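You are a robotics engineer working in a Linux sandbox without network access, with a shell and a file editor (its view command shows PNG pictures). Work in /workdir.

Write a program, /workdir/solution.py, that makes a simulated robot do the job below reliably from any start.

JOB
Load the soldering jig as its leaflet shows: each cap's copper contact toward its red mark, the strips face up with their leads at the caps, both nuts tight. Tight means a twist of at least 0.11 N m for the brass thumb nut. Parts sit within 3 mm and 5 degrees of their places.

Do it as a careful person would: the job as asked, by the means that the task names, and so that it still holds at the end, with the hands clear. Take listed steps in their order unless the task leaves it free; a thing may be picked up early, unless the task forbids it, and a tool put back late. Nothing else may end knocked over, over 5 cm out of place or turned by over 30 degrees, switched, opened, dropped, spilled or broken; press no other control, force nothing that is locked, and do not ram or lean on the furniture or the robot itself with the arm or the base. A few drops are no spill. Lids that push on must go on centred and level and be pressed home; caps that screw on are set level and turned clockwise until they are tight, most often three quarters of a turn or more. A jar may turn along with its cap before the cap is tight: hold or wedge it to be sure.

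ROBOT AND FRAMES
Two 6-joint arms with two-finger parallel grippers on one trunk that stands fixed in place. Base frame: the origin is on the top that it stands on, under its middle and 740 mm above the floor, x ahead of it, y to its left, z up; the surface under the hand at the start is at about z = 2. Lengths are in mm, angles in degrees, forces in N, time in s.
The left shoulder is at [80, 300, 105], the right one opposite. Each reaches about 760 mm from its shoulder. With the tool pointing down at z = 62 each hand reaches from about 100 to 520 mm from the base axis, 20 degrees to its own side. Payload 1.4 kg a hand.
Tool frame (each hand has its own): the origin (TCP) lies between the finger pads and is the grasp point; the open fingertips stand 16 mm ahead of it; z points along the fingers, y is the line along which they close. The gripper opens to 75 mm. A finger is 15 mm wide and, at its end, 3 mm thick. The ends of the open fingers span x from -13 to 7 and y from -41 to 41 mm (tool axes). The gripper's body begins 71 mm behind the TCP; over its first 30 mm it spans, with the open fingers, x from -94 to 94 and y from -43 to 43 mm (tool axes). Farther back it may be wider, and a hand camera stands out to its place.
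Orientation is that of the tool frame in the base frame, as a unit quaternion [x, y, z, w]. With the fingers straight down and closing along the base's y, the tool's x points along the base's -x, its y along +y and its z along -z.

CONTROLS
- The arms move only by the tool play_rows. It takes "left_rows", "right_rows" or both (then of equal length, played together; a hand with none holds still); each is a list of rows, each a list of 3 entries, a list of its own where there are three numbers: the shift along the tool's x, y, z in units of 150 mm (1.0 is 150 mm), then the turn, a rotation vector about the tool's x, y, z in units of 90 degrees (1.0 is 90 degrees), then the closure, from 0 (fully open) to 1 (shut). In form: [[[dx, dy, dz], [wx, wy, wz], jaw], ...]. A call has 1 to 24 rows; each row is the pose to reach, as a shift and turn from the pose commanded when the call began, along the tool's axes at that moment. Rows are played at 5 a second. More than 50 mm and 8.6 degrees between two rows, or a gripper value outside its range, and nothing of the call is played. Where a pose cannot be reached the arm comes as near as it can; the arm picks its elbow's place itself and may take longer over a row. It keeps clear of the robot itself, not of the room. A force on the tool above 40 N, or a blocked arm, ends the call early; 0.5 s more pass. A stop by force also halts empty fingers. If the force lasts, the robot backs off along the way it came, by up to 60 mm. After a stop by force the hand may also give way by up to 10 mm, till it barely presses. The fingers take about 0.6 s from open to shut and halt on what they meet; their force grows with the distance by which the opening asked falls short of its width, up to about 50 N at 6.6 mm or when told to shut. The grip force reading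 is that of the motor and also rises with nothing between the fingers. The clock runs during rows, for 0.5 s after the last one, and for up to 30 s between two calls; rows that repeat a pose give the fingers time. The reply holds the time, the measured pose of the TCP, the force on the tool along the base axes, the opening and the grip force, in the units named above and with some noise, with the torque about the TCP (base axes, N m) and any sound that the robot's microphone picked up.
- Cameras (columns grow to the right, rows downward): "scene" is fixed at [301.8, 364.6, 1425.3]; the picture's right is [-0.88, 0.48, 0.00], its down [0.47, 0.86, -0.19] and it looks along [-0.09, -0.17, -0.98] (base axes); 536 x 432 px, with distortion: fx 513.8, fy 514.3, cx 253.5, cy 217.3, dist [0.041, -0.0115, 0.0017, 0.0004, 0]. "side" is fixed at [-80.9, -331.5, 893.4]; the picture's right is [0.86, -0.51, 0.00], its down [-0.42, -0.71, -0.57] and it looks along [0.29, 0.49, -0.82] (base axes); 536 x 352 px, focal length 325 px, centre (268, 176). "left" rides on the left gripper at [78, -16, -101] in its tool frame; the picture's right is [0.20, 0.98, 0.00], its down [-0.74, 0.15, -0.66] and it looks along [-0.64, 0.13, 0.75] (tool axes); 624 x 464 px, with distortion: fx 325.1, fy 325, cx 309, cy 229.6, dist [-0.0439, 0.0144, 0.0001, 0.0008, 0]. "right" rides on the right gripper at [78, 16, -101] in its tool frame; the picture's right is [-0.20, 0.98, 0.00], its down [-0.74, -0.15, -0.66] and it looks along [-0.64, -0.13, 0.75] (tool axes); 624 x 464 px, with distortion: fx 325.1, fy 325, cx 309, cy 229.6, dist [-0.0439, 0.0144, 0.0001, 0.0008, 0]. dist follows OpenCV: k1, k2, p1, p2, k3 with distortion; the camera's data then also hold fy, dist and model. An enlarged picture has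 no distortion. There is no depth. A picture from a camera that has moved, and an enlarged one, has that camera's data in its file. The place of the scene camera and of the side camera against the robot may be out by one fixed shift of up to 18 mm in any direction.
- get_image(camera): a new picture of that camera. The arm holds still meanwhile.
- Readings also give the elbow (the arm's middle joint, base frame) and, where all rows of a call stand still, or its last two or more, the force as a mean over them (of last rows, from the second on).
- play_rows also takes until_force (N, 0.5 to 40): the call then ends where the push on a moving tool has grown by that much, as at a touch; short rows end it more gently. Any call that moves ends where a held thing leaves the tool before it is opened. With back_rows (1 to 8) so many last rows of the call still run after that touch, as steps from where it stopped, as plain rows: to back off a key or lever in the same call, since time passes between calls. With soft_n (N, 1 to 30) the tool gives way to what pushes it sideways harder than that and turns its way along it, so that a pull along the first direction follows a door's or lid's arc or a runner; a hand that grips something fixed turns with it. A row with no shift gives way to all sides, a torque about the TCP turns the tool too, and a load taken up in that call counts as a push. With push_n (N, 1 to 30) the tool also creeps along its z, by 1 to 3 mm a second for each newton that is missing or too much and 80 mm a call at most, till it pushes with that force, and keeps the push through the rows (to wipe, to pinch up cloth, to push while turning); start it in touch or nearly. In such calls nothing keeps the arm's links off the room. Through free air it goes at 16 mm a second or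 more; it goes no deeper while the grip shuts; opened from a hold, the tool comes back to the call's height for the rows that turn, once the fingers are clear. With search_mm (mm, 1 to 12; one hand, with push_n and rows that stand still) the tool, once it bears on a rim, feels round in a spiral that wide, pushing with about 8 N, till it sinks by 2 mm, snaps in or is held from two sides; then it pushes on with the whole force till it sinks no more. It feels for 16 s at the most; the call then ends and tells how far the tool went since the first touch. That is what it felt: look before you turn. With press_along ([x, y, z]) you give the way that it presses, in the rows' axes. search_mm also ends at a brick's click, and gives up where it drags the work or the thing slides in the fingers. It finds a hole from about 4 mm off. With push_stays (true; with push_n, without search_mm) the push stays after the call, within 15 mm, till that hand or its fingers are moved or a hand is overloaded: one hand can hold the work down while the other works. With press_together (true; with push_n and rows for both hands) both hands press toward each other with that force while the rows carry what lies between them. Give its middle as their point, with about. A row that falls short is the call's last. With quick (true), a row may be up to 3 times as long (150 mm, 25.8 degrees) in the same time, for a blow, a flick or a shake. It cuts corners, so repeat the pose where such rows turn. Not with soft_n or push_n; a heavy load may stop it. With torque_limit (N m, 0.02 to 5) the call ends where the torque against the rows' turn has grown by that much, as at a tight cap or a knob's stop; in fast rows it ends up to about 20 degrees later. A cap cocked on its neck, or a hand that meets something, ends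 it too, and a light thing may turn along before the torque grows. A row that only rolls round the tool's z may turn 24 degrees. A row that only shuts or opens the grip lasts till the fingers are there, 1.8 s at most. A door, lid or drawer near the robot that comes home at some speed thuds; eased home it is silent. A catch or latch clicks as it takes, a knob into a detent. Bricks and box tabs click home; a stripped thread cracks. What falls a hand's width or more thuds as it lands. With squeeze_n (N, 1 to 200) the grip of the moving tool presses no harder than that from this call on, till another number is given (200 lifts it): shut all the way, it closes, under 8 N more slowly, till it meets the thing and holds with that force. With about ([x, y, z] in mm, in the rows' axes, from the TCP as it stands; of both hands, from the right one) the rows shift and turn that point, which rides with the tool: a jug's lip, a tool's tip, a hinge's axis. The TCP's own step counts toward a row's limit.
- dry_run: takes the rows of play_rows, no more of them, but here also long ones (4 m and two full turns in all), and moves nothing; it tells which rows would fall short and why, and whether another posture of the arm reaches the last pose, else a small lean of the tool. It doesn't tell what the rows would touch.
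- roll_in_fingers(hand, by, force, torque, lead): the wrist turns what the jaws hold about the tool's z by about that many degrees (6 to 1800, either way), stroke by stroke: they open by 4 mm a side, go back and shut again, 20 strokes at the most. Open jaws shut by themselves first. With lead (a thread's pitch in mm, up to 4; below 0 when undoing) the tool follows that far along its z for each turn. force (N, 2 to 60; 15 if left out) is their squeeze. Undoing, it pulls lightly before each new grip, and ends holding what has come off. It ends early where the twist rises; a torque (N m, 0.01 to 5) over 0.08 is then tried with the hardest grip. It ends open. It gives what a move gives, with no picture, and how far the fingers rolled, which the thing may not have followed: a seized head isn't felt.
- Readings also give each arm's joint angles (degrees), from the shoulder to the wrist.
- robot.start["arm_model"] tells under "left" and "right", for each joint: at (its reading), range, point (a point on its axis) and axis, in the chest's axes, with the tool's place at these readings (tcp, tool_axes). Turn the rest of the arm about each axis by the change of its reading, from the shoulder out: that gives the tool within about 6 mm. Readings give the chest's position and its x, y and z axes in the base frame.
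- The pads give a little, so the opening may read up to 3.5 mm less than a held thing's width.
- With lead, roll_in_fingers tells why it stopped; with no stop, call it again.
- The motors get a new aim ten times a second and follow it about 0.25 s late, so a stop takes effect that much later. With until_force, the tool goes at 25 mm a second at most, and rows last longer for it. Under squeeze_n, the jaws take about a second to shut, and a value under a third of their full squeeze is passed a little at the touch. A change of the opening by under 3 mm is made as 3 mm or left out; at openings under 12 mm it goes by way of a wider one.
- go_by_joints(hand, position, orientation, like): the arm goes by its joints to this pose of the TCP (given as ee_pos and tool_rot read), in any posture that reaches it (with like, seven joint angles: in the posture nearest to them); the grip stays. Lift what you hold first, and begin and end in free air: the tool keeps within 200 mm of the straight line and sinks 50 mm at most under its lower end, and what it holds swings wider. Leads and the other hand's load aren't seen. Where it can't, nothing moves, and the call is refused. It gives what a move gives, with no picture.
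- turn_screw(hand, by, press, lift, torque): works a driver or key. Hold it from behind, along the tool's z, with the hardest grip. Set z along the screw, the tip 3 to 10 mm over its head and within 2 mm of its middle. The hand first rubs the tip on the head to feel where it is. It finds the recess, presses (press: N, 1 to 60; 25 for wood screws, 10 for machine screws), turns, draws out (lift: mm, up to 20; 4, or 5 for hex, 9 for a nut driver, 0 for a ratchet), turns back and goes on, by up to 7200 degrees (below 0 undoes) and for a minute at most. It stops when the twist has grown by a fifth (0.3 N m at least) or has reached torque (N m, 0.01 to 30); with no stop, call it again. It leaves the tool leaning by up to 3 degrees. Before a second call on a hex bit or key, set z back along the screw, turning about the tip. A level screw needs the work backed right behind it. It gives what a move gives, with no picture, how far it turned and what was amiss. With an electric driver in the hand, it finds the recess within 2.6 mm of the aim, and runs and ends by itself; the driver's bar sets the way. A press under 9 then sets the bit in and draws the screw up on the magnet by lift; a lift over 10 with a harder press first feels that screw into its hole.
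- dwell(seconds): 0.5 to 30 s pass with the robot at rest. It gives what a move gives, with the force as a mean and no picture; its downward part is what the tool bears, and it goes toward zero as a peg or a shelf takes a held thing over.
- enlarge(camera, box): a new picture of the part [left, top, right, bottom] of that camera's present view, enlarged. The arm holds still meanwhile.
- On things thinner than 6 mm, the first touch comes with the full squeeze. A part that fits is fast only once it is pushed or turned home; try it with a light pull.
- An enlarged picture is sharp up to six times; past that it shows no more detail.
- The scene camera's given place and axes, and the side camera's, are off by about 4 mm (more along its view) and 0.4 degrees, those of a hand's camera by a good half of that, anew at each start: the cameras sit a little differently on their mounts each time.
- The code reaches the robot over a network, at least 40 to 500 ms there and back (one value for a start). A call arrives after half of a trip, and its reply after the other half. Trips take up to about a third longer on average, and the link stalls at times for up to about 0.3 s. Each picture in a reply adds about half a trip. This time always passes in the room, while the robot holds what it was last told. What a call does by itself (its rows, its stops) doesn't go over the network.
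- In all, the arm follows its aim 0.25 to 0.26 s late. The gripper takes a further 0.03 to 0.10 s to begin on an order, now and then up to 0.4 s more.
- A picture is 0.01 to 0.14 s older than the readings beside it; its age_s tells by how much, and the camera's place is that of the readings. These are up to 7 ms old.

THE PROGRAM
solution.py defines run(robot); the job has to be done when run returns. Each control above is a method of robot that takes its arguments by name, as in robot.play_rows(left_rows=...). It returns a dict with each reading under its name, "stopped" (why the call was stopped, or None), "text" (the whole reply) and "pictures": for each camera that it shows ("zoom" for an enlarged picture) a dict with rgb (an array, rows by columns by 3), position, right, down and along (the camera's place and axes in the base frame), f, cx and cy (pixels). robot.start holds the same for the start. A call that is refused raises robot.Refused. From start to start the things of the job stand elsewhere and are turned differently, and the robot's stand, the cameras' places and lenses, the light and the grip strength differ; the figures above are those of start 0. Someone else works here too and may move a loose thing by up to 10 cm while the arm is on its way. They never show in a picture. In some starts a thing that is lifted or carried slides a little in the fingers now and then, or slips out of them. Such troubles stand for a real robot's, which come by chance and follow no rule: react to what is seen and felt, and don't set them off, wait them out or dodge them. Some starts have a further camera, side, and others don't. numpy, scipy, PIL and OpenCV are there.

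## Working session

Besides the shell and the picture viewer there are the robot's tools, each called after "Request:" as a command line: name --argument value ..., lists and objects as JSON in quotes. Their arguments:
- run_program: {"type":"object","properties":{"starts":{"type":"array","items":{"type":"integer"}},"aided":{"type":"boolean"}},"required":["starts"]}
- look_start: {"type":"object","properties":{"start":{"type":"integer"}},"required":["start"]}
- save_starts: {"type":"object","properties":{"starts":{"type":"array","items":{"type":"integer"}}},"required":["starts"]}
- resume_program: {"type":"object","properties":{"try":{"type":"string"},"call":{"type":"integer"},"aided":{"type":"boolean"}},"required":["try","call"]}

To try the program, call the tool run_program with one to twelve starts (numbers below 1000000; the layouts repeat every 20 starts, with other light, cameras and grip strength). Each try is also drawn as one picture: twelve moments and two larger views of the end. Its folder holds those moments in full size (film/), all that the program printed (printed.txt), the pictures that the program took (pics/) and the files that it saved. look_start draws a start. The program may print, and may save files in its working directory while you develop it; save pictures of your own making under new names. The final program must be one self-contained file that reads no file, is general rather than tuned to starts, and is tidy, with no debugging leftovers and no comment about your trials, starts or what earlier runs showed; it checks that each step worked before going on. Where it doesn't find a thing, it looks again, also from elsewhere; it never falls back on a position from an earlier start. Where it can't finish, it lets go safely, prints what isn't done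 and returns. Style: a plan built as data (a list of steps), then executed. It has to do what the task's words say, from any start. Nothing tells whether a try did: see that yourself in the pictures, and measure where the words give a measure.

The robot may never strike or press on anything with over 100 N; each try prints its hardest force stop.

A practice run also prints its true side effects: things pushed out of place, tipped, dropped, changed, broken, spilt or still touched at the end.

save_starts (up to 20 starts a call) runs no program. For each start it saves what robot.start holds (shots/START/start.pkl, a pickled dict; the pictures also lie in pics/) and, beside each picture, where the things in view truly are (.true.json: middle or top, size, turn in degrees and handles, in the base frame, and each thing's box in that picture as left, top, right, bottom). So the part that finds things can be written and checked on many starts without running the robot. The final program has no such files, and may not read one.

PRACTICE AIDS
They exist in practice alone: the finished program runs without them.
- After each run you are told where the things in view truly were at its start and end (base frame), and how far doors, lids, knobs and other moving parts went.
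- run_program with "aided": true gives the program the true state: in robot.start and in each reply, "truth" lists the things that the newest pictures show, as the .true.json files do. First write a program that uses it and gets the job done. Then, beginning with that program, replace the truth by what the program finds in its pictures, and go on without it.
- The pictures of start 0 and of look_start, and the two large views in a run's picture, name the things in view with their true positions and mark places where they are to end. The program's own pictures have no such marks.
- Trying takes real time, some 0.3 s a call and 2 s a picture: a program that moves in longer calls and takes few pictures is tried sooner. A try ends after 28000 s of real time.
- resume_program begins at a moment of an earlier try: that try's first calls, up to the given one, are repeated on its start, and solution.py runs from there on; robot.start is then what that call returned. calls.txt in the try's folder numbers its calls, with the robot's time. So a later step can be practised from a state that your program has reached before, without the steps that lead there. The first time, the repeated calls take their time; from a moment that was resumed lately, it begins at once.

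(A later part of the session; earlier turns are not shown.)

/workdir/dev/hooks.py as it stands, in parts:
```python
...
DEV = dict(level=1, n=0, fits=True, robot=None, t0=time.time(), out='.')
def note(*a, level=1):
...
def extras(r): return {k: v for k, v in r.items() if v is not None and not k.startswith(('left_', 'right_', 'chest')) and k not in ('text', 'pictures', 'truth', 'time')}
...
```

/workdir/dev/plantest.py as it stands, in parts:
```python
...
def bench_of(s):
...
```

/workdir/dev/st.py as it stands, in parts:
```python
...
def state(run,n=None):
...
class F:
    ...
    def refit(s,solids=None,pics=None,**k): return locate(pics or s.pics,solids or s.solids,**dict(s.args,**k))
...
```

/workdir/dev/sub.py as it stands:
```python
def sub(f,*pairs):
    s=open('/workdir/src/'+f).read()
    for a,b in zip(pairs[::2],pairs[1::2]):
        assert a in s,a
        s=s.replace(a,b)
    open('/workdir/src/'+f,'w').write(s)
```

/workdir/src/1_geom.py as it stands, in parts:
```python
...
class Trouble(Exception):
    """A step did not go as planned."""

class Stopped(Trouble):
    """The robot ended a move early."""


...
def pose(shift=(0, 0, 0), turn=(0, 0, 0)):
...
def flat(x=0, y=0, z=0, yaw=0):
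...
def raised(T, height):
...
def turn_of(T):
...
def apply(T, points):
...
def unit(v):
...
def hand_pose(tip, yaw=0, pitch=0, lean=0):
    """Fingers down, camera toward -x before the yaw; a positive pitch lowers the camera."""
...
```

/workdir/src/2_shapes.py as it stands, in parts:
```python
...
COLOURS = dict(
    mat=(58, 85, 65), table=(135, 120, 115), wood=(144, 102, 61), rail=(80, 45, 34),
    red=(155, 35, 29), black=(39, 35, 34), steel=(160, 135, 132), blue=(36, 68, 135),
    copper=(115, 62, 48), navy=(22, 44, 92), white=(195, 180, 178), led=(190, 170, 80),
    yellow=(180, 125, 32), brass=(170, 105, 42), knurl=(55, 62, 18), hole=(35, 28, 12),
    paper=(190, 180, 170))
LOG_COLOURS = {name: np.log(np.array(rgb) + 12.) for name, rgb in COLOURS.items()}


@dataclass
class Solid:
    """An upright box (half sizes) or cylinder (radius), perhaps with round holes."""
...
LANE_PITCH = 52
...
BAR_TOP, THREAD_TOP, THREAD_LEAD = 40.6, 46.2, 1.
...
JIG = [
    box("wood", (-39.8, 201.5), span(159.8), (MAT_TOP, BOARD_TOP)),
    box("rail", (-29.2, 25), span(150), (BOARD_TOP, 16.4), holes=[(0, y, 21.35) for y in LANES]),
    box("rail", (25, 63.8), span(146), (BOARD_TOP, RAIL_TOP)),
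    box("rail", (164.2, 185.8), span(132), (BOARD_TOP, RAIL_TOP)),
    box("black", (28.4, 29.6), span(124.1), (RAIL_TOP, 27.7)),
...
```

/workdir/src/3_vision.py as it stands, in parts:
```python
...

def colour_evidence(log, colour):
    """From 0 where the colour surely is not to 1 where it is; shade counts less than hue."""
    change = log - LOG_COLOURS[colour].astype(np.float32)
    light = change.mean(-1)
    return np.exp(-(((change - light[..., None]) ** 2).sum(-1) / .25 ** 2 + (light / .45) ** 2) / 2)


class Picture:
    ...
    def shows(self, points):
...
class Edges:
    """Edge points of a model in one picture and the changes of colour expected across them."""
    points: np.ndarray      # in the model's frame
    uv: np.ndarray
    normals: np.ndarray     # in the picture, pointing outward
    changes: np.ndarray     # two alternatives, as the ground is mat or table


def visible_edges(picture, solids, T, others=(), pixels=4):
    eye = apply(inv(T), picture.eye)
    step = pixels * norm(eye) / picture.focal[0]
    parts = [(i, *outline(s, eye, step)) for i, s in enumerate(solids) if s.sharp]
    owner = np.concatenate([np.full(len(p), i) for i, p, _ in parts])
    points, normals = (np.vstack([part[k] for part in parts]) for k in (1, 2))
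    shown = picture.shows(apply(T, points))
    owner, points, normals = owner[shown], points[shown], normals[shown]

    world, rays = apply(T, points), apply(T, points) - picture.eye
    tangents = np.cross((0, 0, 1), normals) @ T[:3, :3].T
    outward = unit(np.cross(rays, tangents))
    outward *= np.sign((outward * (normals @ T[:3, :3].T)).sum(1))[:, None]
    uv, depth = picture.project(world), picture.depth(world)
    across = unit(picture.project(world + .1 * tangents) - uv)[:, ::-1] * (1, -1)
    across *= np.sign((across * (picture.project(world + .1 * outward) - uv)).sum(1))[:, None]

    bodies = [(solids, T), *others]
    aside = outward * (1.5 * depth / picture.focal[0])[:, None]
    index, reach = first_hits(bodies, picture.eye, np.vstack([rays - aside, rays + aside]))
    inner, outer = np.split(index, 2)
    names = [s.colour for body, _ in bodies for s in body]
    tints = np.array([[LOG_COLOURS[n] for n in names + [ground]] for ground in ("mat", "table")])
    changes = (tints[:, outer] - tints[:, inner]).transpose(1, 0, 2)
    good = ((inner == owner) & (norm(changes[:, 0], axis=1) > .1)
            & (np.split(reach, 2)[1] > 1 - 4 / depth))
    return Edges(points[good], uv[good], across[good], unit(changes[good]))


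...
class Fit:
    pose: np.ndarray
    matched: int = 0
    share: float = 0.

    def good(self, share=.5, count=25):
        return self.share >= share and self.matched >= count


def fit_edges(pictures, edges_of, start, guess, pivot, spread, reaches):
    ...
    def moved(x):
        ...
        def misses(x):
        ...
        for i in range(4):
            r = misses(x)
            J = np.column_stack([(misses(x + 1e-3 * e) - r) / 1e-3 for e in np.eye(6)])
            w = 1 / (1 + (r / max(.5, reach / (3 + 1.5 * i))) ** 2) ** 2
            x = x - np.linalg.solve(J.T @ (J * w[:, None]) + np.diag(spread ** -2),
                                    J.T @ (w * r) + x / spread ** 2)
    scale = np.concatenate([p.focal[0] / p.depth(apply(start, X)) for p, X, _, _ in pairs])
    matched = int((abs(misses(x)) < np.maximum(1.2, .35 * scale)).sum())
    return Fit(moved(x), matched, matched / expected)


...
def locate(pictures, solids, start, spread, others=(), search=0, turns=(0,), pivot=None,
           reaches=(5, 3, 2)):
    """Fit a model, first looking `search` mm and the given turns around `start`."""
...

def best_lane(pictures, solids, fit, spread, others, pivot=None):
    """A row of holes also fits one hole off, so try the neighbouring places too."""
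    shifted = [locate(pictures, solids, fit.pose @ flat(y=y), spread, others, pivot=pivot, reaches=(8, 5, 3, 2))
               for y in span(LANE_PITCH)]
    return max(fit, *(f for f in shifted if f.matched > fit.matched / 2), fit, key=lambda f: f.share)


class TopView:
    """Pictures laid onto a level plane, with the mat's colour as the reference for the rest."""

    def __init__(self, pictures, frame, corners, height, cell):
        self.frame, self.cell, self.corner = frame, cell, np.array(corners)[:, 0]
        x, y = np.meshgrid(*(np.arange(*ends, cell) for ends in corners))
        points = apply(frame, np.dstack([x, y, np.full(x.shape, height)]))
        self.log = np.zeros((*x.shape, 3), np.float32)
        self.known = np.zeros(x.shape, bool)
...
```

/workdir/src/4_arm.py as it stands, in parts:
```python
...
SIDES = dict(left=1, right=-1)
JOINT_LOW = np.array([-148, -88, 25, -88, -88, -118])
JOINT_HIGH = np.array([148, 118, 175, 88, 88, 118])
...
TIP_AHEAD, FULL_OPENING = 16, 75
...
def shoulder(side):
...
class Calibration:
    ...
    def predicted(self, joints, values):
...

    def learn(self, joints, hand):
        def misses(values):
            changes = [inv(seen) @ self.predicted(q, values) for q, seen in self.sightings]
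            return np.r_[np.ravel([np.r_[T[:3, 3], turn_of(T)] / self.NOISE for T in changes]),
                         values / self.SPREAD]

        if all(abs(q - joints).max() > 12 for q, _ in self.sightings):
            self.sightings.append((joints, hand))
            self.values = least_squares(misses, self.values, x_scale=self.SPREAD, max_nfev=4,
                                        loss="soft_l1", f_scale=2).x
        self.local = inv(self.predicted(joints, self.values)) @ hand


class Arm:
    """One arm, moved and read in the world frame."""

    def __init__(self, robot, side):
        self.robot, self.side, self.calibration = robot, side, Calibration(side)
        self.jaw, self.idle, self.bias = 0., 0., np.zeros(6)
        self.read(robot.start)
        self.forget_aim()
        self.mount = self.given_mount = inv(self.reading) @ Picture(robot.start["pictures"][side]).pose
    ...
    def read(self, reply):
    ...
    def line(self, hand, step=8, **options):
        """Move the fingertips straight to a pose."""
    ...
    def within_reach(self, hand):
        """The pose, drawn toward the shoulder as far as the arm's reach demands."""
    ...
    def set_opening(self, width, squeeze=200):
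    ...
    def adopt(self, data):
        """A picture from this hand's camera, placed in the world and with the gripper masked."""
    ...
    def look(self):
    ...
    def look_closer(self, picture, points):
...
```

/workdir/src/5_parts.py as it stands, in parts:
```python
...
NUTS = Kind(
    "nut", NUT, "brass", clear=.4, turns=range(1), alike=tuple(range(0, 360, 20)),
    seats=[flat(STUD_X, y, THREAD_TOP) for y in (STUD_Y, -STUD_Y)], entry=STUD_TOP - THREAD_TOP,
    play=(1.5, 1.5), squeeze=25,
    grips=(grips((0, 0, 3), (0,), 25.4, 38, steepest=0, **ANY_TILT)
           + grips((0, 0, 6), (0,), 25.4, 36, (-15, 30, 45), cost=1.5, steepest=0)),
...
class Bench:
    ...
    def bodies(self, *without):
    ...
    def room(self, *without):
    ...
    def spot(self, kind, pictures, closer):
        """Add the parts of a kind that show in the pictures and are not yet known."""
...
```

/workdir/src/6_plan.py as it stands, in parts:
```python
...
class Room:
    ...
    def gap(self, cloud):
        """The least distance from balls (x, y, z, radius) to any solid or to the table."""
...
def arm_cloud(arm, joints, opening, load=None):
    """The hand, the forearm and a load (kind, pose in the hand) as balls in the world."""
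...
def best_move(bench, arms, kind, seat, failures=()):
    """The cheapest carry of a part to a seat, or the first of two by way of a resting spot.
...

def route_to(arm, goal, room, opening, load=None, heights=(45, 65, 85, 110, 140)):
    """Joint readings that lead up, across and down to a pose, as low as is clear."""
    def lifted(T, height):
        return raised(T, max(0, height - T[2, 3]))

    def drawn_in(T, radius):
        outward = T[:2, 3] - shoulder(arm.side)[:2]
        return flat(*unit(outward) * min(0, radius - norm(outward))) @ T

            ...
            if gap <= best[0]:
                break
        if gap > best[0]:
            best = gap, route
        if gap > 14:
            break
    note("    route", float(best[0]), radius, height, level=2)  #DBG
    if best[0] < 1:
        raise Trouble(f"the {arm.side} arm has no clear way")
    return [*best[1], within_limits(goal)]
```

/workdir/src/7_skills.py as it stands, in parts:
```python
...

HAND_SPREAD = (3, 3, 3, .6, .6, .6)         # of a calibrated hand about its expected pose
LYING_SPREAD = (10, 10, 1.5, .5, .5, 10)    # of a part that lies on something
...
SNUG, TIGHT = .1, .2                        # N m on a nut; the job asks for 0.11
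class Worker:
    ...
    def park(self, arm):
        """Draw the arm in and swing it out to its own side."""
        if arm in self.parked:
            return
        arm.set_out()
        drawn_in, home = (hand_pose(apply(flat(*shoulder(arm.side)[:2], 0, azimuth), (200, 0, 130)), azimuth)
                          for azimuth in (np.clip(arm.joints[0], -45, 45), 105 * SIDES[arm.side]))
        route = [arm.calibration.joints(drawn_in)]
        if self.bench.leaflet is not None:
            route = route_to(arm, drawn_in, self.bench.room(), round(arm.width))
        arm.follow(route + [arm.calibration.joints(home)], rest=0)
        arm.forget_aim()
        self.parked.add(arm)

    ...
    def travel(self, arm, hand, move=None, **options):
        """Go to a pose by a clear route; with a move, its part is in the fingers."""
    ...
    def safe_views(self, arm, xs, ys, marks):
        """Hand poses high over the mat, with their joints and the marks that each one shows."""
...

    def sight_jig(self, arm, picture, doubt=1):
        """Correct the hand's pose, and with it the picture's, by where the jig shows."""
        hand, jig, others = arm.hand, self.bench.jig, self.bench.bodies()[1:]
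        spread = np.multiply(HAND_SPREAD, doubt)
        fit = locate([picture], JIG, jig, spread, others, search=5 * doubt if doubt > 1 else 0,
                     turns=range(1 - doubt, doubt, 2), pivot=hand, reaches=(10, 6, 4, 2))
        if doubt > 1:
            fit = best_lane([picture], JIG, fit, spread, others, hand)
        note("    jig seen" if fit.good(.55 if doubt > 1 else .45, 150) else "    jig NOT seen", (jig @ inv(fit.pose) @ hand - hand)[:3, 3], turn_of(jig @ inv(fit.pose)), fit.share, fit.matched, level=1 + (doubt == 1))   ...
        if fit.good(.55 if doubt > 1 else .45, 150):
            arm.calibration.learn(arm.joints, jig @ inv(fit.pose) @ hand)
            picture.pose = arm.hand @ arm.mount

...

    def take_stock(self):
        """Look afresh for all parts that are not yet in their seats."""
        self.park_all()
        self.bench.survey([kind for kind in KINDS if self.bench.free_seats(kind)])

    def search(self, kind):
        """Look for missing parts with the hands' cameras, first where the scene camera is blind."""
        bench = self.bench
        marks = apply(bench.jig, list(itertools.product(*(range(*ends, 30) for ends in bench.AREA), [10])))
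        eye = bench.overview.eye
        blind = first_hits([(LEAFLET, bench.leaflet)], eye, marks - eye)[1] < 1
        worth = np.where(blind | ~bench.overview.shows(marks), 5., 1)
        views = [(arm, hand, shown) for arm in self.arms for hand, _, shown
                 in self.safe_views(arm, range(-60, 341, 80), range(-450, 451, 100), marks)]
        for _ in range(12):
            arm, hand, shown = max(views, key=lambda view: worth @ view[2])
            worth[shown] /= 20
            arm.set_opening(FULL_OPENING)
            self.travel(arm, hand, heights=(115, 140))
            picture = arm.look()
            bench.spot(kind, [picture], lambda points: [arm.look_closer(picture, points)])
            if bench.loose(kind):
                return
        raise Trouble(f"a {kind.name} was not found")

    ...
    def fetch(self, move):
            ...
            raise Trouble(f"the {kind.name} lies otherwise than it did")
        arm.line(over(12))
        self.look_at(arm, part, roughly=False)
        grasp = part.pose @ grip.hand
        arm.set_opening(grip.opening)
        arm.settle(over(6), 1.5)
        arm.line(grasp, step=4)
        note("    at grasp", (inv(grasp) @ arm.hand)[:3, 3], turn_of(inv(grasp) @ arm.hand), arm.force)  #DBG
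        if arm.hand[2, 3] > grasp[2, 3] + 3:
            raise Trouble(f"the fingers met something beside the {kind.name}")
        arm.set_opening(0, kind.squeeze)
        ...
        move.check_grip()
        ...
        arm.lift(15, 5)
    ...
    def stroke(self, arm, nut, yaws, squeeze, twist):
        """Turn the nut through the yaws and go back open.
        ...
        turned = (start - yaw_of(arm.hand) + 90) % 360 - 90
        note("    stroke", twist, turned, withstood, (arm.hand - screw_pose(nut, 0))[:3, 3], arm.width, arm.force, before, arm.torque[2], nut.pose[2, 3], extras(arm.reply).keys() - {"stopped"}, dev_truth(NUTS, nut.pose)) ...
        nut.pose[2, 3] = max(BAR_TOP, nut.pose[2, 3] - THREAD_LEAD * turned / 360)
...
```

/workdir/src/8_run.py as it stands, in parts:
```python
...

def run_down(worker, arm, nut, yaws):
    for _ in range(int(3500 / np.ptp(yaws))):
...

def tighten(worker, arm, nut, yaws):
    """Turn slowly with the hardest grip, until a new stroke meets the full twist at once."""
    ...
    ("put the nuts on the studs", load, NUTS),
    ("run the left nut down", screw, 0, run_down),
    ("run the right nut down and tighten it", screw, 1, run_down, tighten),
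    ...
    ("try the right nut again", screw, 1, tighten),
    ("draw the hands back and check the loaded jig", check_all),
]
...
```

```bash
cd /workdir && python3 - <<'EOF'
exec(open('/workdir/dev/sub.py').read())
import re
def cut(f,a,b,new):
    s=open('/workdir/src/'+f).read(); i=s.index(a); j=s.index(b,i) if b else len(s)
    open('/workdir/src/'+f,'w').write(s[:i]+new+s[j:])
open('/workdir/dev/sub.py','a').write('''
def cut(f,a,b,new):
    s=open('/workdir/src/'+f).read(); i=s.index(a); j=s.index(b,i) if b else len(s)
    open('/workdir/src/'+f,'w').write(s[:i]+new+s[j:])
''')
sub('2_shapes.py','paper=(190, 180, 170))','paper=(190, 180, 170), dim_brass=(95, 58, 20))',
'''for name, rgb in COLOURS.items()}
''','''for name, rgb in COLOURS.items()}
# Things lie on the mat or on the table, and brass mirrors either the light or the gripper.
LOOKS = (dict(LOG_COLOURS, ground=LOG_COLOURS["mat"]),
         dict(LOG_COLOURS, ground=LOG_COLOURS["table"], brass=LOG_COLOURS["dim_brass"]))
''')
sub('3_vision.py','''np.array([[LOG_COLOURS[n] for n in names + [ground]] for ground in ("mat", "table")])''','''np.array([[look[name] for name in names + ["ground"]] for look in LOOKS])''',
'''# two alternatives, as the ground is mat or table''','''# one alternative for each of the looks''',
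'''    matched: int = 0
    share: float = 0.
''','''    matched: int = 0        # edge points that were found, and those that were not
    missed: int = 1

    @property
    def share(self):
        return self.matched / (self.matched + self.missed)

    def score(self):
        return self.matched - self.missed
''',
'''Fit(moved(x), matched, matched / expected)''','''Fit(moved(x), matched, expected - matched)''')
cut('3_vision.py','def best_lane(','class TopView','''def best_lane(pictures, solids, fit, spread, others, pivot=None):
    """A row of holes also fits one hole off, so try the neighbouring places too."""
    fits = [locate(pictures, solids, fit.pose @ flat(y=y), spread, others, pivot=pivot, reaches=NEAR)
            for y in (-LANE_PITCH, 0, LANE_PITCH)]
    return max([fit, *(other for other in fits if other.matched > fit.matched / 2)], key=Fit.score)


''')
sub('3_vision.py','''def colour_evidence(''','''NEAR, FAR = (10, 6, 4, 2), (24, 18, 13, 9, 6, 4, 2)     # pixels to look for an edge, round by round


def colour_evidence(''')
cut('4_arm.py','    def learn(','class Arm','''    def misses(self, values):
        changes = [inv(seen) @ self.predicted(joints, values) for joints, seen in self.sightings]
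        return np.array([np.r_[T[:3, 3], turn_of(T)] / self.NOISE for T in changes])

    def learn(self, joints, hand):
        """Take in a sighting from a new posture, and drop any that the others contradict."""
        fresh = all(abs(other - joints).max() > 12 for other, _ in self.sightings)
        if fresh:
            self.sightings.append((joints, hand))
        while fresh:
            self.values = least_squares(
                lambda values: np.r_[self.misses(values).ravel(), values / self.SPREAD],
                self.values, x_scale=self.SPREAD, max_nfev=8, loss="soft_l1", f_scale=2).x
            errors = norm(self.misses(self.values), axis=1)
            note("      learnt", errors, level=2)  #DBG
            fresh = len(errors) > 3 and errors.max() > 9
            if fresh:
                del self.sightings[errors.argmax()]
        self.local = inv(self.predicted(joints, self.values)) @ hand


''')
cut('6_plan.py','def route_to(',None,'''def hand_at_rest(side, azimuth, radius, height, yaw=0):
    return hand_pose(apply(flat(*shoulder(side)[:2], 0, azimuth), (radius, 0, height)), azimuth + yaw)


def crossings(side, start, goal, heights):
    """Poses to pass between two places: directly, drawn in, or by way of one near the shoulder."""
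    def ends(height):
        return [raised(T, max(0, height - T[2, 3])) for T in (start, goal)]

    def drawn_in(T, radius):
        outward = T[:2, 3] - shoulder(side)[:2]
        return flat(*unit(outward) * min(0, radius - norm(outward))) @ T

    yield from map(ends, heights)
    for radius, (first, last) in itertools.product((330, 240), map(ends, heights)):
        yield [first, drawn_in(first, radius), drawn_in(last, radius), last]
    for height, azimuth, radius, yaw in itertools.product(
            heights[-2:], range(-60, 61, 20), (200, 300), range(-90, 91, 45)):
        first, last = ends(height)
        yield [first, hand_at_rest(side, azimuth, radius, height, yaw), last]


def route_to(arm, goal, room, opening, load=None, heights=(45, 65, 85, 110, 140)):
    """Joint readings that lead up, across and down to a pose, as low and direct as is clear."""
    def within_limits(T):
        return np.clip(arm.calibration.joints(arm.within_reach(T)), JOINT_LOW + 1, JOINT_HIGH - 1)

    def gaps(route, load):
        return (room.gap(arm_cloud(arm, joints, opening, load)) for a, b in zip(route, route[1:])
                for joints in np.linspace(a, b, int(abs(b - a).max() / 4) + 2))

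    best = least = min(1, room.gap(arm_cloud(arm, arm.joints, opening)) - 1)
    choice, end = None, within_limits(goal)
    for poses in crossings(arm.side, arm.hand, goal, heights):
        route = [within_limits(T) for T in poses]
        if all(gap > best for gap in gaps(route, load)) and min(gaps([route[-1], end], None)) > least:
            best, choice = min(gaps(route, load)), [*route, end]
        if best > 14:
            break
    note("    route", float(best), len(choice or ()), level=2)  #DBG
    if choice is None:
        raise Trouble(f"the {arm.side} arm has no clear way")
    return choice


''')
cut('7_skills.py','        drawn_in, home = (','        route = [arm','''        drawn_in, home = (hand_at_rest(arm.side, azimuth, 200, 130)
                          for azimuth in (np.clip(arm.joints[0], -45, 45), 105 * SIDES[arm.side]))
''')
sub('7_skills.py','< 480)','< 380)')
cut('7_skills.py','    def sight_jig(','    def take_stock','''    def sight_jig(self, arm, picture, calibrated=True):
        """Correct the hand's pose, and with it the picture's, by where the jig shows."""
        hand, jig, others = arm.hand, self.bench.jig, self.bench.bodies()[1:]
        find = functools.partial(locate, [picture], JIG, others=others, pivot=hand)
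        if calibrated:
            fit = find(jig, HAND_SPREAD, reaches=NEAR)
            if not fit.good(.6, 150):
                fit = max(fit, find(jig, 2 * HAND_SPREAD, search=12, reaches=FAR), key=Fit.score)
        else:
            fit = max((find(jig @ flat(y=y), 6 * HAND_SPREAD, search=30, turns=(-6, -2, 2, 6), reaches=FAR)
                       for y in range(-45, 46, 15)), key=Fit.score)
            fit = best_lane([picture], JIG, fit, 6 * HAND_SPREAD, others, hand)
        note("    jig seen" if (fit.good(.5, 150) if calibrated else fit.good(.65, 300)) else "    jig NOT seen", (jig @ inv(fit.pose) @ hand - hand)[:3, 3], turn_of(jig @ inv(fit.pose)), fit.share, fit.matched)  #DBG
        if fit.good(.5, 150) if calibrated else fit.good(.65, 300):
            arm.calibration.learn(arm.joints, jig @ inv(fit.pose) @ hand)
            picture.pose = arm.hand @ arm.mount

    def calibrate(self, arm):
        """Sight the jig in postures that differ as much as they can."""
        marks = apply(self.bench.jig, [(x, y, 20) for x in (-20, 45, 175) for y in range(-130, 131, 26)])
        views = [(hand, joints * (2, 1, 1, 1, 1, .6)) for hand, joints, shown
                 in self.safe_views(arm, (-60, 20, 100), range(-260, 261, 65), marks) if shown.mean() > .45]
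        note("    views", len(views))  #DBG
        sightings, used = arm.calibration.sightings, []
        while views and len(used) < 12 and len(sightings) < 5:
            middle = np.mean([posture for _, posture in views], 0)
            novelty = [min((norm(posture - other) for other in used), default=-norm(posture - middle))
                       for _, posture in views]
            hand, posture = views.pop(int(np.argmax(novelty)))
            used.append(posture)
            with contextlib.suppress(NoWay):
                self.travel(arm, hand, heights=(115, 140))
                self.sight_jig(arm, arm.look(), calibrated=False)
        if len(sightings) < 4:
            raise Trouble(f"the {arm.side} camera could not make out the jig")

''')
sub('7_skills.py','HAND_SPREAD = (3, 3, 3, .6, .6, .6)         #','HAND_SPREAD = np.repeat((3, .6), 3)         #',
'''            arm.set_opening(FULL_OPENING)
            self.travel(arm, hand, heights=(115, 140))
            picture = arm.look()
            bench.spot(kind, [picture], lambda points: [arm.look_closer(picture, points)])
''','''            with contextlib.suppress(NoWay):
                arm.set_opening(FULL_OPENING)
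                self.travel(arm, hand, heights=(115, 140))
                picture = arm.look()
                bench.spot(kind, [picture], lambda points: [arm.look_closer(picture, points)])
''',
'''        if arm.hand[2, 3] > grasp[2, 3] + 3:
''','''        short = (arm.hand - grasp)[2, 3]
        if short > 2 and arm.force[2] < 4:
            arm.line(raised(grasp, 1 - short))
        if (arm.hand - grasp)[2, 3] > 3:
''',
'''extras(arm.reply).keys() - {"stopped"}, ''','')
sub('6_plan.py','raise Trouble(f"the {arm.side} arm has no clear way")','raise NoWay(f"the {arm.side} arm has no clear way")')
sub('1_geom.py','''class Stopped(''','''class NoWay(Trouble):
    """A move was not begun, since nothing leads there safely."""


class Stopped(''')
cut('8_run.py','def run_down(','def tighten','''def run_near(worker, arm, nut, yaws):
    """Turn the nut to just above the bar, which would tip if one end were pressed alone."""
    for _ in range(int(3500 / np.ptp(yaws))):
        remaining = (nut.pose[2, 3] - BAR_TOP - .4) * 360 / THREAD_LEAD
        if remaining < 15:
            return
        worker.stroke(arm, nut, yaws[yaws[0] - yaws < remaining], 20, SNUG)
    raise Trouble("a nut does not turn freely")


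def run_down(worker, arm, nut, yaws):
    """Turn the nut until it bears on the bar."""
    for _ in range(int(3500 / np.ptp(yaws))):
        if worker.stroke(arm, nut, yaws, 20, SNUG) < np.inf and nut.pose[2, 3] < BAR_TOP + 1.5:
            return
    raise Trouble("a nut does not come down on the bar")


''')
cut('8_run.py','    ("run the left nut down"','    ("draw the hands','''    ("run the left nut down close to the bar", screw, 0, run_near),
    ("run the right nut down onto the bar", screw, 1, run_down),
    ("run the left nut down and tighten it", screw, 0, run_down, tighten),
    ("tighten the right nut", screw, 1, tighten),
    ("try the left nut again", screw, 0, tighten),
''')
EOF
cat > /tmp/t2.py <<'EOF'
exec(open('dev/st.py').read())
for f in fits('027_start16','NUT',517,700)[:14]+fits('027_start0','NUT')+fits('027_start5','NUT'):
    g=f.refit(); print('%.2f>%.2f(%d,%.1f)'%(f.share,g.share,g.matched,norm((g.pose-f.pose)[:3,3])),end=' ')
print()
w=state('027_start8',547); b=w.bench
m=best_move(b,w.arms,NUTS,1); a=m.arm; DEV['level']=2; t0=time.time()
print(np.round(route_to(a,a.within_reach(raised(m.origin@m.grip.hand,35)),b.room(),55)),time.time()-t0)
sys.argv=sys.argv[:1]
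src=open('dev/plantest.py').read().split("if __name__")[0].split('\n',1)[1]; exec(src)
for s in (0,1,2,3,10,14):
    w=bench_of(s); o=[]
    for a in w.arms:
        p=a.adopt(w.robot.start['pictures'][a.side]); a.look=lambda p=p:p
        marks = apply(w.bench.jig, [(x, y, 20) for x in (-20, 45, 175) for y in range(-130, 131, 26)])
        o.append(sum(sh.mean()>.45 for _,_,sh in w.safe_views(a,(-60, 20, 100), range(-260, 261, 65), marks)))
    print(s,w.bench.jig[:2,3],o)
EOF
OPENBLAS_NUM_THREADS=1 python3 /tmp/t2.py; (OPENBLAS_NUM_THREADS=1 python3 dev/plantest.py 0 2 5 8 9 17 & OPENBLAS_NUM_THREADS=1 python3 dev/plantest.py 6 7 12 13 18 19; wait) | cut -c1-260
```

```text
0.93>0.91(42,0.0) 0.82>0.82(91,0.1) 0.43>0.78(36,0.4) 0.89>0.91(50,0.1) 0.95>0.85(50,0.1) 0.50>0.80(37,0.3) 0.91>0.91(50,0.0) 0.92>0.93(55,0.0) 0.53>0.72(34,0.2) 0.46>0.72(79,1.0) 0.89>0.91(50,0.0) 0.95>0.90(53,0.1) 0.51>0.81(38,0.1) 0.91>0.93(51,0.0) 0.86>0.80(41,0.1) 0.68>0.66(33,0.0) 0.82>0.78(40,0.1) 0.66>0.68(34,0.1) 0.68>0.64(32,0.1) 0.84>0.82(42,0.1) 0.84>0.82(42,0.1) 0.68>0.68(34,0.0) 0.75>0.80(41,0.1) 0.68>0.70(35,0.1) 0.80>0.78(40,0.1) 0.66>0.66(33,0.1) 1.00>1.00(46,0.1) 0.85>0.84(96,0.1) 0.89>0.70(60,0.4) 0.86>0.79(69,0.4) 1.00>1.00(47,0.1) 0.86>0.86(119,0.0) 0.93>0.72(67,0.5) 0.83>0.76(71,0.3) 0.75>0.81(42,0.1) 0.80>0.83(45,0.3) 0.80>0.73(44,0.0) 0.75>0.69(42,0.1) 0.83>0.72(43,0.0) 0.75>0.67(41,0.6) 0.80>0.72(43,0.0) 0.80>0.64(39,0.6) 0.80>0.70(42,0.1) 0.77>0.57(35,0.7) 0.77>0.70(42,0.0) 0.75>0.67(41,0.6) 0.80>0.75(45,0.0) 0.74>0.72(44,0.5) 0.77>0.70(42,0.0) 0.80>0.77(47,0.5) 0.77>0.65(39,0.1) 0.80>0.70(43,0.5) 0.91>0.91(42,0.2) 0.86>0.85(84,0.6) 0.83>0.70(64,1.2) 0.81>0.80(75,0.2) 0.92>0.90(44,0.6) 0.86>0.89(116,0.3) 0.91>0.89(42,0.1) 0.87>0.86(108,0.4) 0.89>0.74(69,0.5) 0.81>0.81(77,0.5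) 0.72>0.72(44,0.0) 0.89>0.87(53,0.0) 
     route 13.96 4
[[-103.   -7.  107.   81.   -1.    5.]
 [   8.  -13.  116.   77.    0.   81.]
 [   4.   48.   37.   86.   -1.  105.]
 [   5.   58.   34.   79.   -2.  105.]] 3.2316551208496094
0 [205.5 140. ] [np.int64(67), np.int64(30)]
1 [255.5 -10. ] [np.int64(71), np.int64(72)]
2 [255.5 190. ] [np.int64(87), np.int64(22)]
3 [255.5 140. ] [np.int64(82), np.int64(33)]
10 [255.5  90. ] [np.int64(82), np.int64(49)]
14 [255.5  40. ] [np.int64(81), np.int64(65)]
6 [255.5 190. ] cL0/p0 cL0/p0 cL0/p0 cL0/p0 cL2/p15 pL0/p0 sL1/p0 sL2/p15 sL3/p15 sL6/p30 sR2/p15 bL0/p0 nL2/p0 nR1/p0 3s
0 [205.5 140. ] cL0/p0 cL0/p0 cL0/p0 cL0/p0 cL2/p0 pL0/p0 sL2/p0 sL3/p15 sR4/p15 sR2/p0 sR0/p0 bL0/p0 nL1/p0 nR1/p0 3s
2 [255.5 190. ] cL0/p0 cL0/p0 cL0/p0 cL0/p0 cL10/p-15l> cL0/p0 pL0/p0 sL1/p0 sL2/p15 sL3/p15 sL6/p30 sR2/p15 bR6/p0> bL0/p0 nR7/p0> nL0/p0 nR10/p15> nL0/p0 7s
7 [255.5 -10. ] cL2/p-15 cL0/p0 cL0/p0 cL0/p0 cL0/p0 pL0/p0 sR2/p15 sR2/p0 sR0/p0 sR0/p0 sR0/p0 bR2/p0 nR12/p15> nL1/p0 nR14/p-15l> nR0/p0 8s
5 [256.5 -10. ] cL2/p-15 cL0/p0 cL0/p0 cL0/p0 cL4/p-15 pL0/p0 sR2/p15 sR2/p0 sR0/p0 sR0/p0 sR0/p0 bR0/p0 nR9/p0> nL1/p0 nR13/p0l> nR0/p0 9s
12 [255.5  90. ] cL0/p0 cL0/p0 cL0/p0 cL0/p0 cL0/p0 pL0/p0 sR6/p0> sL0/p0 sR6/p30 sR2/p15 sR1/p0 sR0/p0 bL2/p15 nR7/p0> nL0/p0 nR10/p-15> nR0/p0 8s
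13 [205.5 140. ] cL0/p0 cL0/p0 cL0/p0 cL0/p0 cL5/p15 pL0/p0 sL2/p0 sL3/p15 sR4/p15 sR2/p0 sR0/p0 bL2/p15 nL1/p0 nR0/p0 3s
8 [205.5 140. ] cL0/p0 cL0/p0 cL0/p0 cL0/p0 cL8/p30 pL0/p0 sL2/p0 sL3/p15 sR4/p15 sR2/p0 sR0/p0 bL0/p0 nR7/p0> nL0/p0 nR12/p0l> nL0/p0 7s
18 [255.5 -10. ] cL2/p-15 cL0/p0 cL0/p0 cL2/p15 cL3/p0 pL0/p0 sR2/p15 sR2/p0 sR0/p0 sR0/p0 sR0/p0 bR0/p0 nR9/p0> nL1/p0 nR0/p0 8s
9 [255.5 140. ] cL0/p0 cL0/p0 cL0/p0 cL0/p0 cL2/p0 pL0/p0 sL2/p15 sL6/p30 sR6/p30 sR2/p15 sR1/p0 bL2/p0 nR7/p0> nL0/p0 nR1/p0 6s
19 [256.5  40. ] cL0/p0 cL0/p0 cL0/p0 cL0/p0 pL0/p0 sR6/p0> sL0/p0 sR2/p15 sR2/p0 sR0/p0 sR0/p0 bR2/p0 nR9/p0> nL1/p0 nR0/p0 7s
17 [255.5  90. ] cL0/p0 cL0/p0 cL0/p0 cL0/p0 cL2/p0 pL0/p0 sR6/p0> sL0/p0 sR6/p30 sR2/p15 sR1/p0 sR0/p0 bR15/p0o> bL0/p0 nR7/p0> nL0/p0 nR0/p0 9s
```

```bash
cd /workdir && ls && wc -l src/*.py && python3 build.py dev/full.py && wc -l solution.py && cat build.py dev/full.py dev/hooks.py
```

```text
build.py
dev
pics
runs
shots
solution.py
src
src_old1
src_old2
start0
   81 src/1_geom.py
  110 src/2_shapes.py
  336 src/3_vision.py
  317 src/4_arm.py
  267 src/5_parts.py
  227 src/6_plan.py
  351 src/7_skills.py
  128 src/8_run.py
 1817 total
1926 lines
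1926 solution.py
"""build.py [experiment.py] [state_NNN.pkl] -> dev build;  build.py final -> tidy build"""
import glob,sys,re,base64,zlib
src=''.join(open(f).read() for f in sorted(glob.glob('/workdir/src/[0-9]_*.py')))
if sys.argv[1:]==['final']:
    src=''.join(l for l in src.splitlines(True) if not l.rstrip().endswith('#DBG')).rstrip()+'\n'
else:
    src+='\n'+open('/workdir/dev/hooks.py').read()+'\n'+''.join(open(f).read() for f in sys.argv[1:] if f.endswith('.py'))
    for f in sys.argv[1:]:
        if f.endswith('.pkl'):
            src+='\nSTATE = (%d, %r)\n'%(int(re.findall(r'\d+',f)[-1]),base64.b64encode(zlib.compress(open(f,'rb').read())))
compile(src,'solution.py','exec'); open('/workdir/solution.py','w').write(src); print(len(src.splitlines()),'lines')
def run(robot):
    R = Rec(robot, False); DEV['level'] = 2
    try:
        w = resumed(R) or Worker(R)
        for i, (name, step, *arguments) in enumerate(PLAN):
            if i < getattr(w, 'step', int(w.bench.jig is not None)): continue
            w.step = i; note('#', name)
            if 'truth' in robot.start and i: DEV['aided'] = w.bench.jig[:3, 3] - (50 * round((w.bench.jig[0, 3] - 205.5) / 50) + 205.5, 10 * round(w.bench.jig[1, 3] / 10), 0)
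            step(w, *arguments)
            w.step = i + 1; checkpoint(w, name)
        note('ALL DONE', level=0)
    except Exception: note(traceback.format_exc(), level=0)
    finally: R.save()
np.set_printoptions(precision=2, suppress=True, linewidth=170)
import pickle, time, os
DEV = dict(level=1, n=0, fits=True, robot=None, t0=time.time(), out='.')
def note(*a, level=1):
    if level <= DEV['level']:
        r = DEV['robot']
        a = [('[%d %4.0f]' % (r.n, time.time() - DEV['t0']) if r else ''), *[round(float(x), 2) if isinstance(x, float) else x for x in a]]
        if r:
            with open('notes.txt', 'a') as f: print(*a, file=f)
        if not r or level == 0: print(*a, flush=True)
def overlay(picture, edges_of, fit, s=1.5):
    gain = min(2., 110 / picture.rgb.mean())
    im = cv2.resize(np.clip(picture.rgb * gain, 0, 255).astype(np.uint8), None, fx=s, fy=s, interpolation=cv2.INTER_CUBIC)
    e = edges_of(picture, fit.pose)
    if len(e.uv):
        o, f = match_edges(picture, e, 2)
        for uv, ok in zip(e.uv, f & (abs(o) < 1.2)):
            cv2.circle(im, tuple(((uv + .5) * s - .5).round().astype(int)), 1, (0, 255, 0) if ok else (255, 0, 255), -1)
    return im
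def name_of(solids): return next((k for k, v in globals().items() if v is solids and k.isupper()), 'X')
def dev_fit(pictures, edges_of, fit, solids, args):
    DEV['last'] = (pictures, edges_of, fit)
    if DEV['fits']:
        DEV['n'] += 1
        ps = [dict({k: v for k, v in p.__dict__.items() if k not in ('rgb', 'log', 'hidden')}, rgb=cv2.imencode('.jpg', p.rgb, [1, 97])[1], hidden=cv2.imencode('.png', p.hidden)[1]) for p in pictures]
        args = dict(args, others=[(name_of(o), T) for o, T in args['others']])
        pickle.dump((ps, args, fit.pose, fit.share), open('fit_%03d_%03d_%s.pkl' % (DEV['robot'].n, DEV['n'], name_of(solids)), 'wb'))
class Rec:
    """Counts calls and keeps the replies."""
    def __init__(s, robot, keep=True):
        s.r, s.start, s.Refused, s.n, s.keep = robot, robot.start, robot.Refused, 0, keep
        s.log = [('start', {}, robot.start)]; DEV['robot'] = s
    def __getattr__(s, name):
        def f(**k):
            r = getattr(s.r, name)(**k); s.n += 1
            s.log.append((name, k, r if s.keep else {a: b for a, b in r.items() if a != 'pictures'}))
            return r
        return f
    def save(s): pickle.dump(s.log, open('log.pkl', 'wb')); pickle.dump(TRACE, open('trace.pkl', 'wb'))
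import io, base64, zlib, traceback
def _named():
    d = {}
    for i, k in enumerate(KINDS):
        d['kind', i] = k
        for j, g in enumerate(k.grips): d['grip', i, j] = g
    for c in (Worker, Bench, Arm, Calibration, Part, Picture, Move): d['class', c.__name__] = c
    return d
def dump_state(w):
    ids = {id(v): k for k, v in _named().items()}; ids[id(w.robot)] = ('robot',)
    class P(pickle.Pickler):
        def persistent_id(s, o): return ids.get(id(o))
    keep = [a.reply for a in w.arms]; ov = w.bench.overview
    for a in w.arms: a.reply = {k: v for k, v in a.reply.items() if k != 'pictures'}
    w.bench.overview = None
    small = None if ov is None else {k: v for k, v in ov.__dict__.items() if k not in ('rgb', 'log', 'hidden')}
    f = io.BytesIO(); P(f).dump((w, small)); w.bench.overview = ov
    for a, r in zip(w.arms, keep): a.reply = r
    return f.getvalue()
def load_state(data, robot):
    named = _named(); named['robot',] = robot
    class U(pickle.Unpickler):
        def persistent_load(s, k): return named[k]
    w, small = U(io.BytesIO(data)).load()
    for a in w.arms:
        if not hasattr(a, 'target'): a.target = a.joints; a.bias = np.zeros(6)
        a.idle = 0.
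    if small: w.bench.overview = Picture.__new__(Picture); w.bench.overview.__dict__.update(small)
    return w
def checkpoint(w, tag=''):
    n = w.robot.n
    open('state_%03d.pkl' % n, 'wb').write(dump_state(w)); note('== checkpoint', n, tag)
STATE = None
def resumed(R):
    if STATE is None: return None
    R.n = STATE[0]
    return load_state(zlib.decompress(base64.b64decode(STATE[1])), R)
def truth(word, near=None):
    """Things of the newest reply that has a truth."""
    for l in DEV['robot'].log[::-1]:
        if 'truth' in l[2]:
            t = l[2]['truth']; t = t['things'] if isinstance(t, dict) else t
            t = [x for x in t if word in x['name']]
            if near is not None: t = sorted(t, key=lambda x: norm(np.array(x['centre'][:2]) - near[:2]))[:1]
            return [(x['centre'], x['yaw'], x['tilt'], x['foot_top_z']) for x in t]

TRACE = []
def dev_trace(a, options):
    TRACE.append(dict(n=DEV['robot'].n, side=a.side, aim=joints_for(a.side, a.aim), q=a.joints, bias=a.bias.copy(), trail=a.trail.copy(), opt=options,
                      F=np.array(a.reply[a.side + '_contact_force']), M=np.array(a.reply[a.side + '_wrist_torque'])))
def extras(r): return {k: v for k, v in r.items() if v is not None and not k.startswith(('left_', 'right_', 'chest')) and k not in ('text', 'pictures', 'truth', 'time')}

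def dev_truth(kind, T):
    if 'aided' not in DEV: return ''
    return truth(kind.name.split()[-1], T[:3, 3] - DEV['aided'])
```

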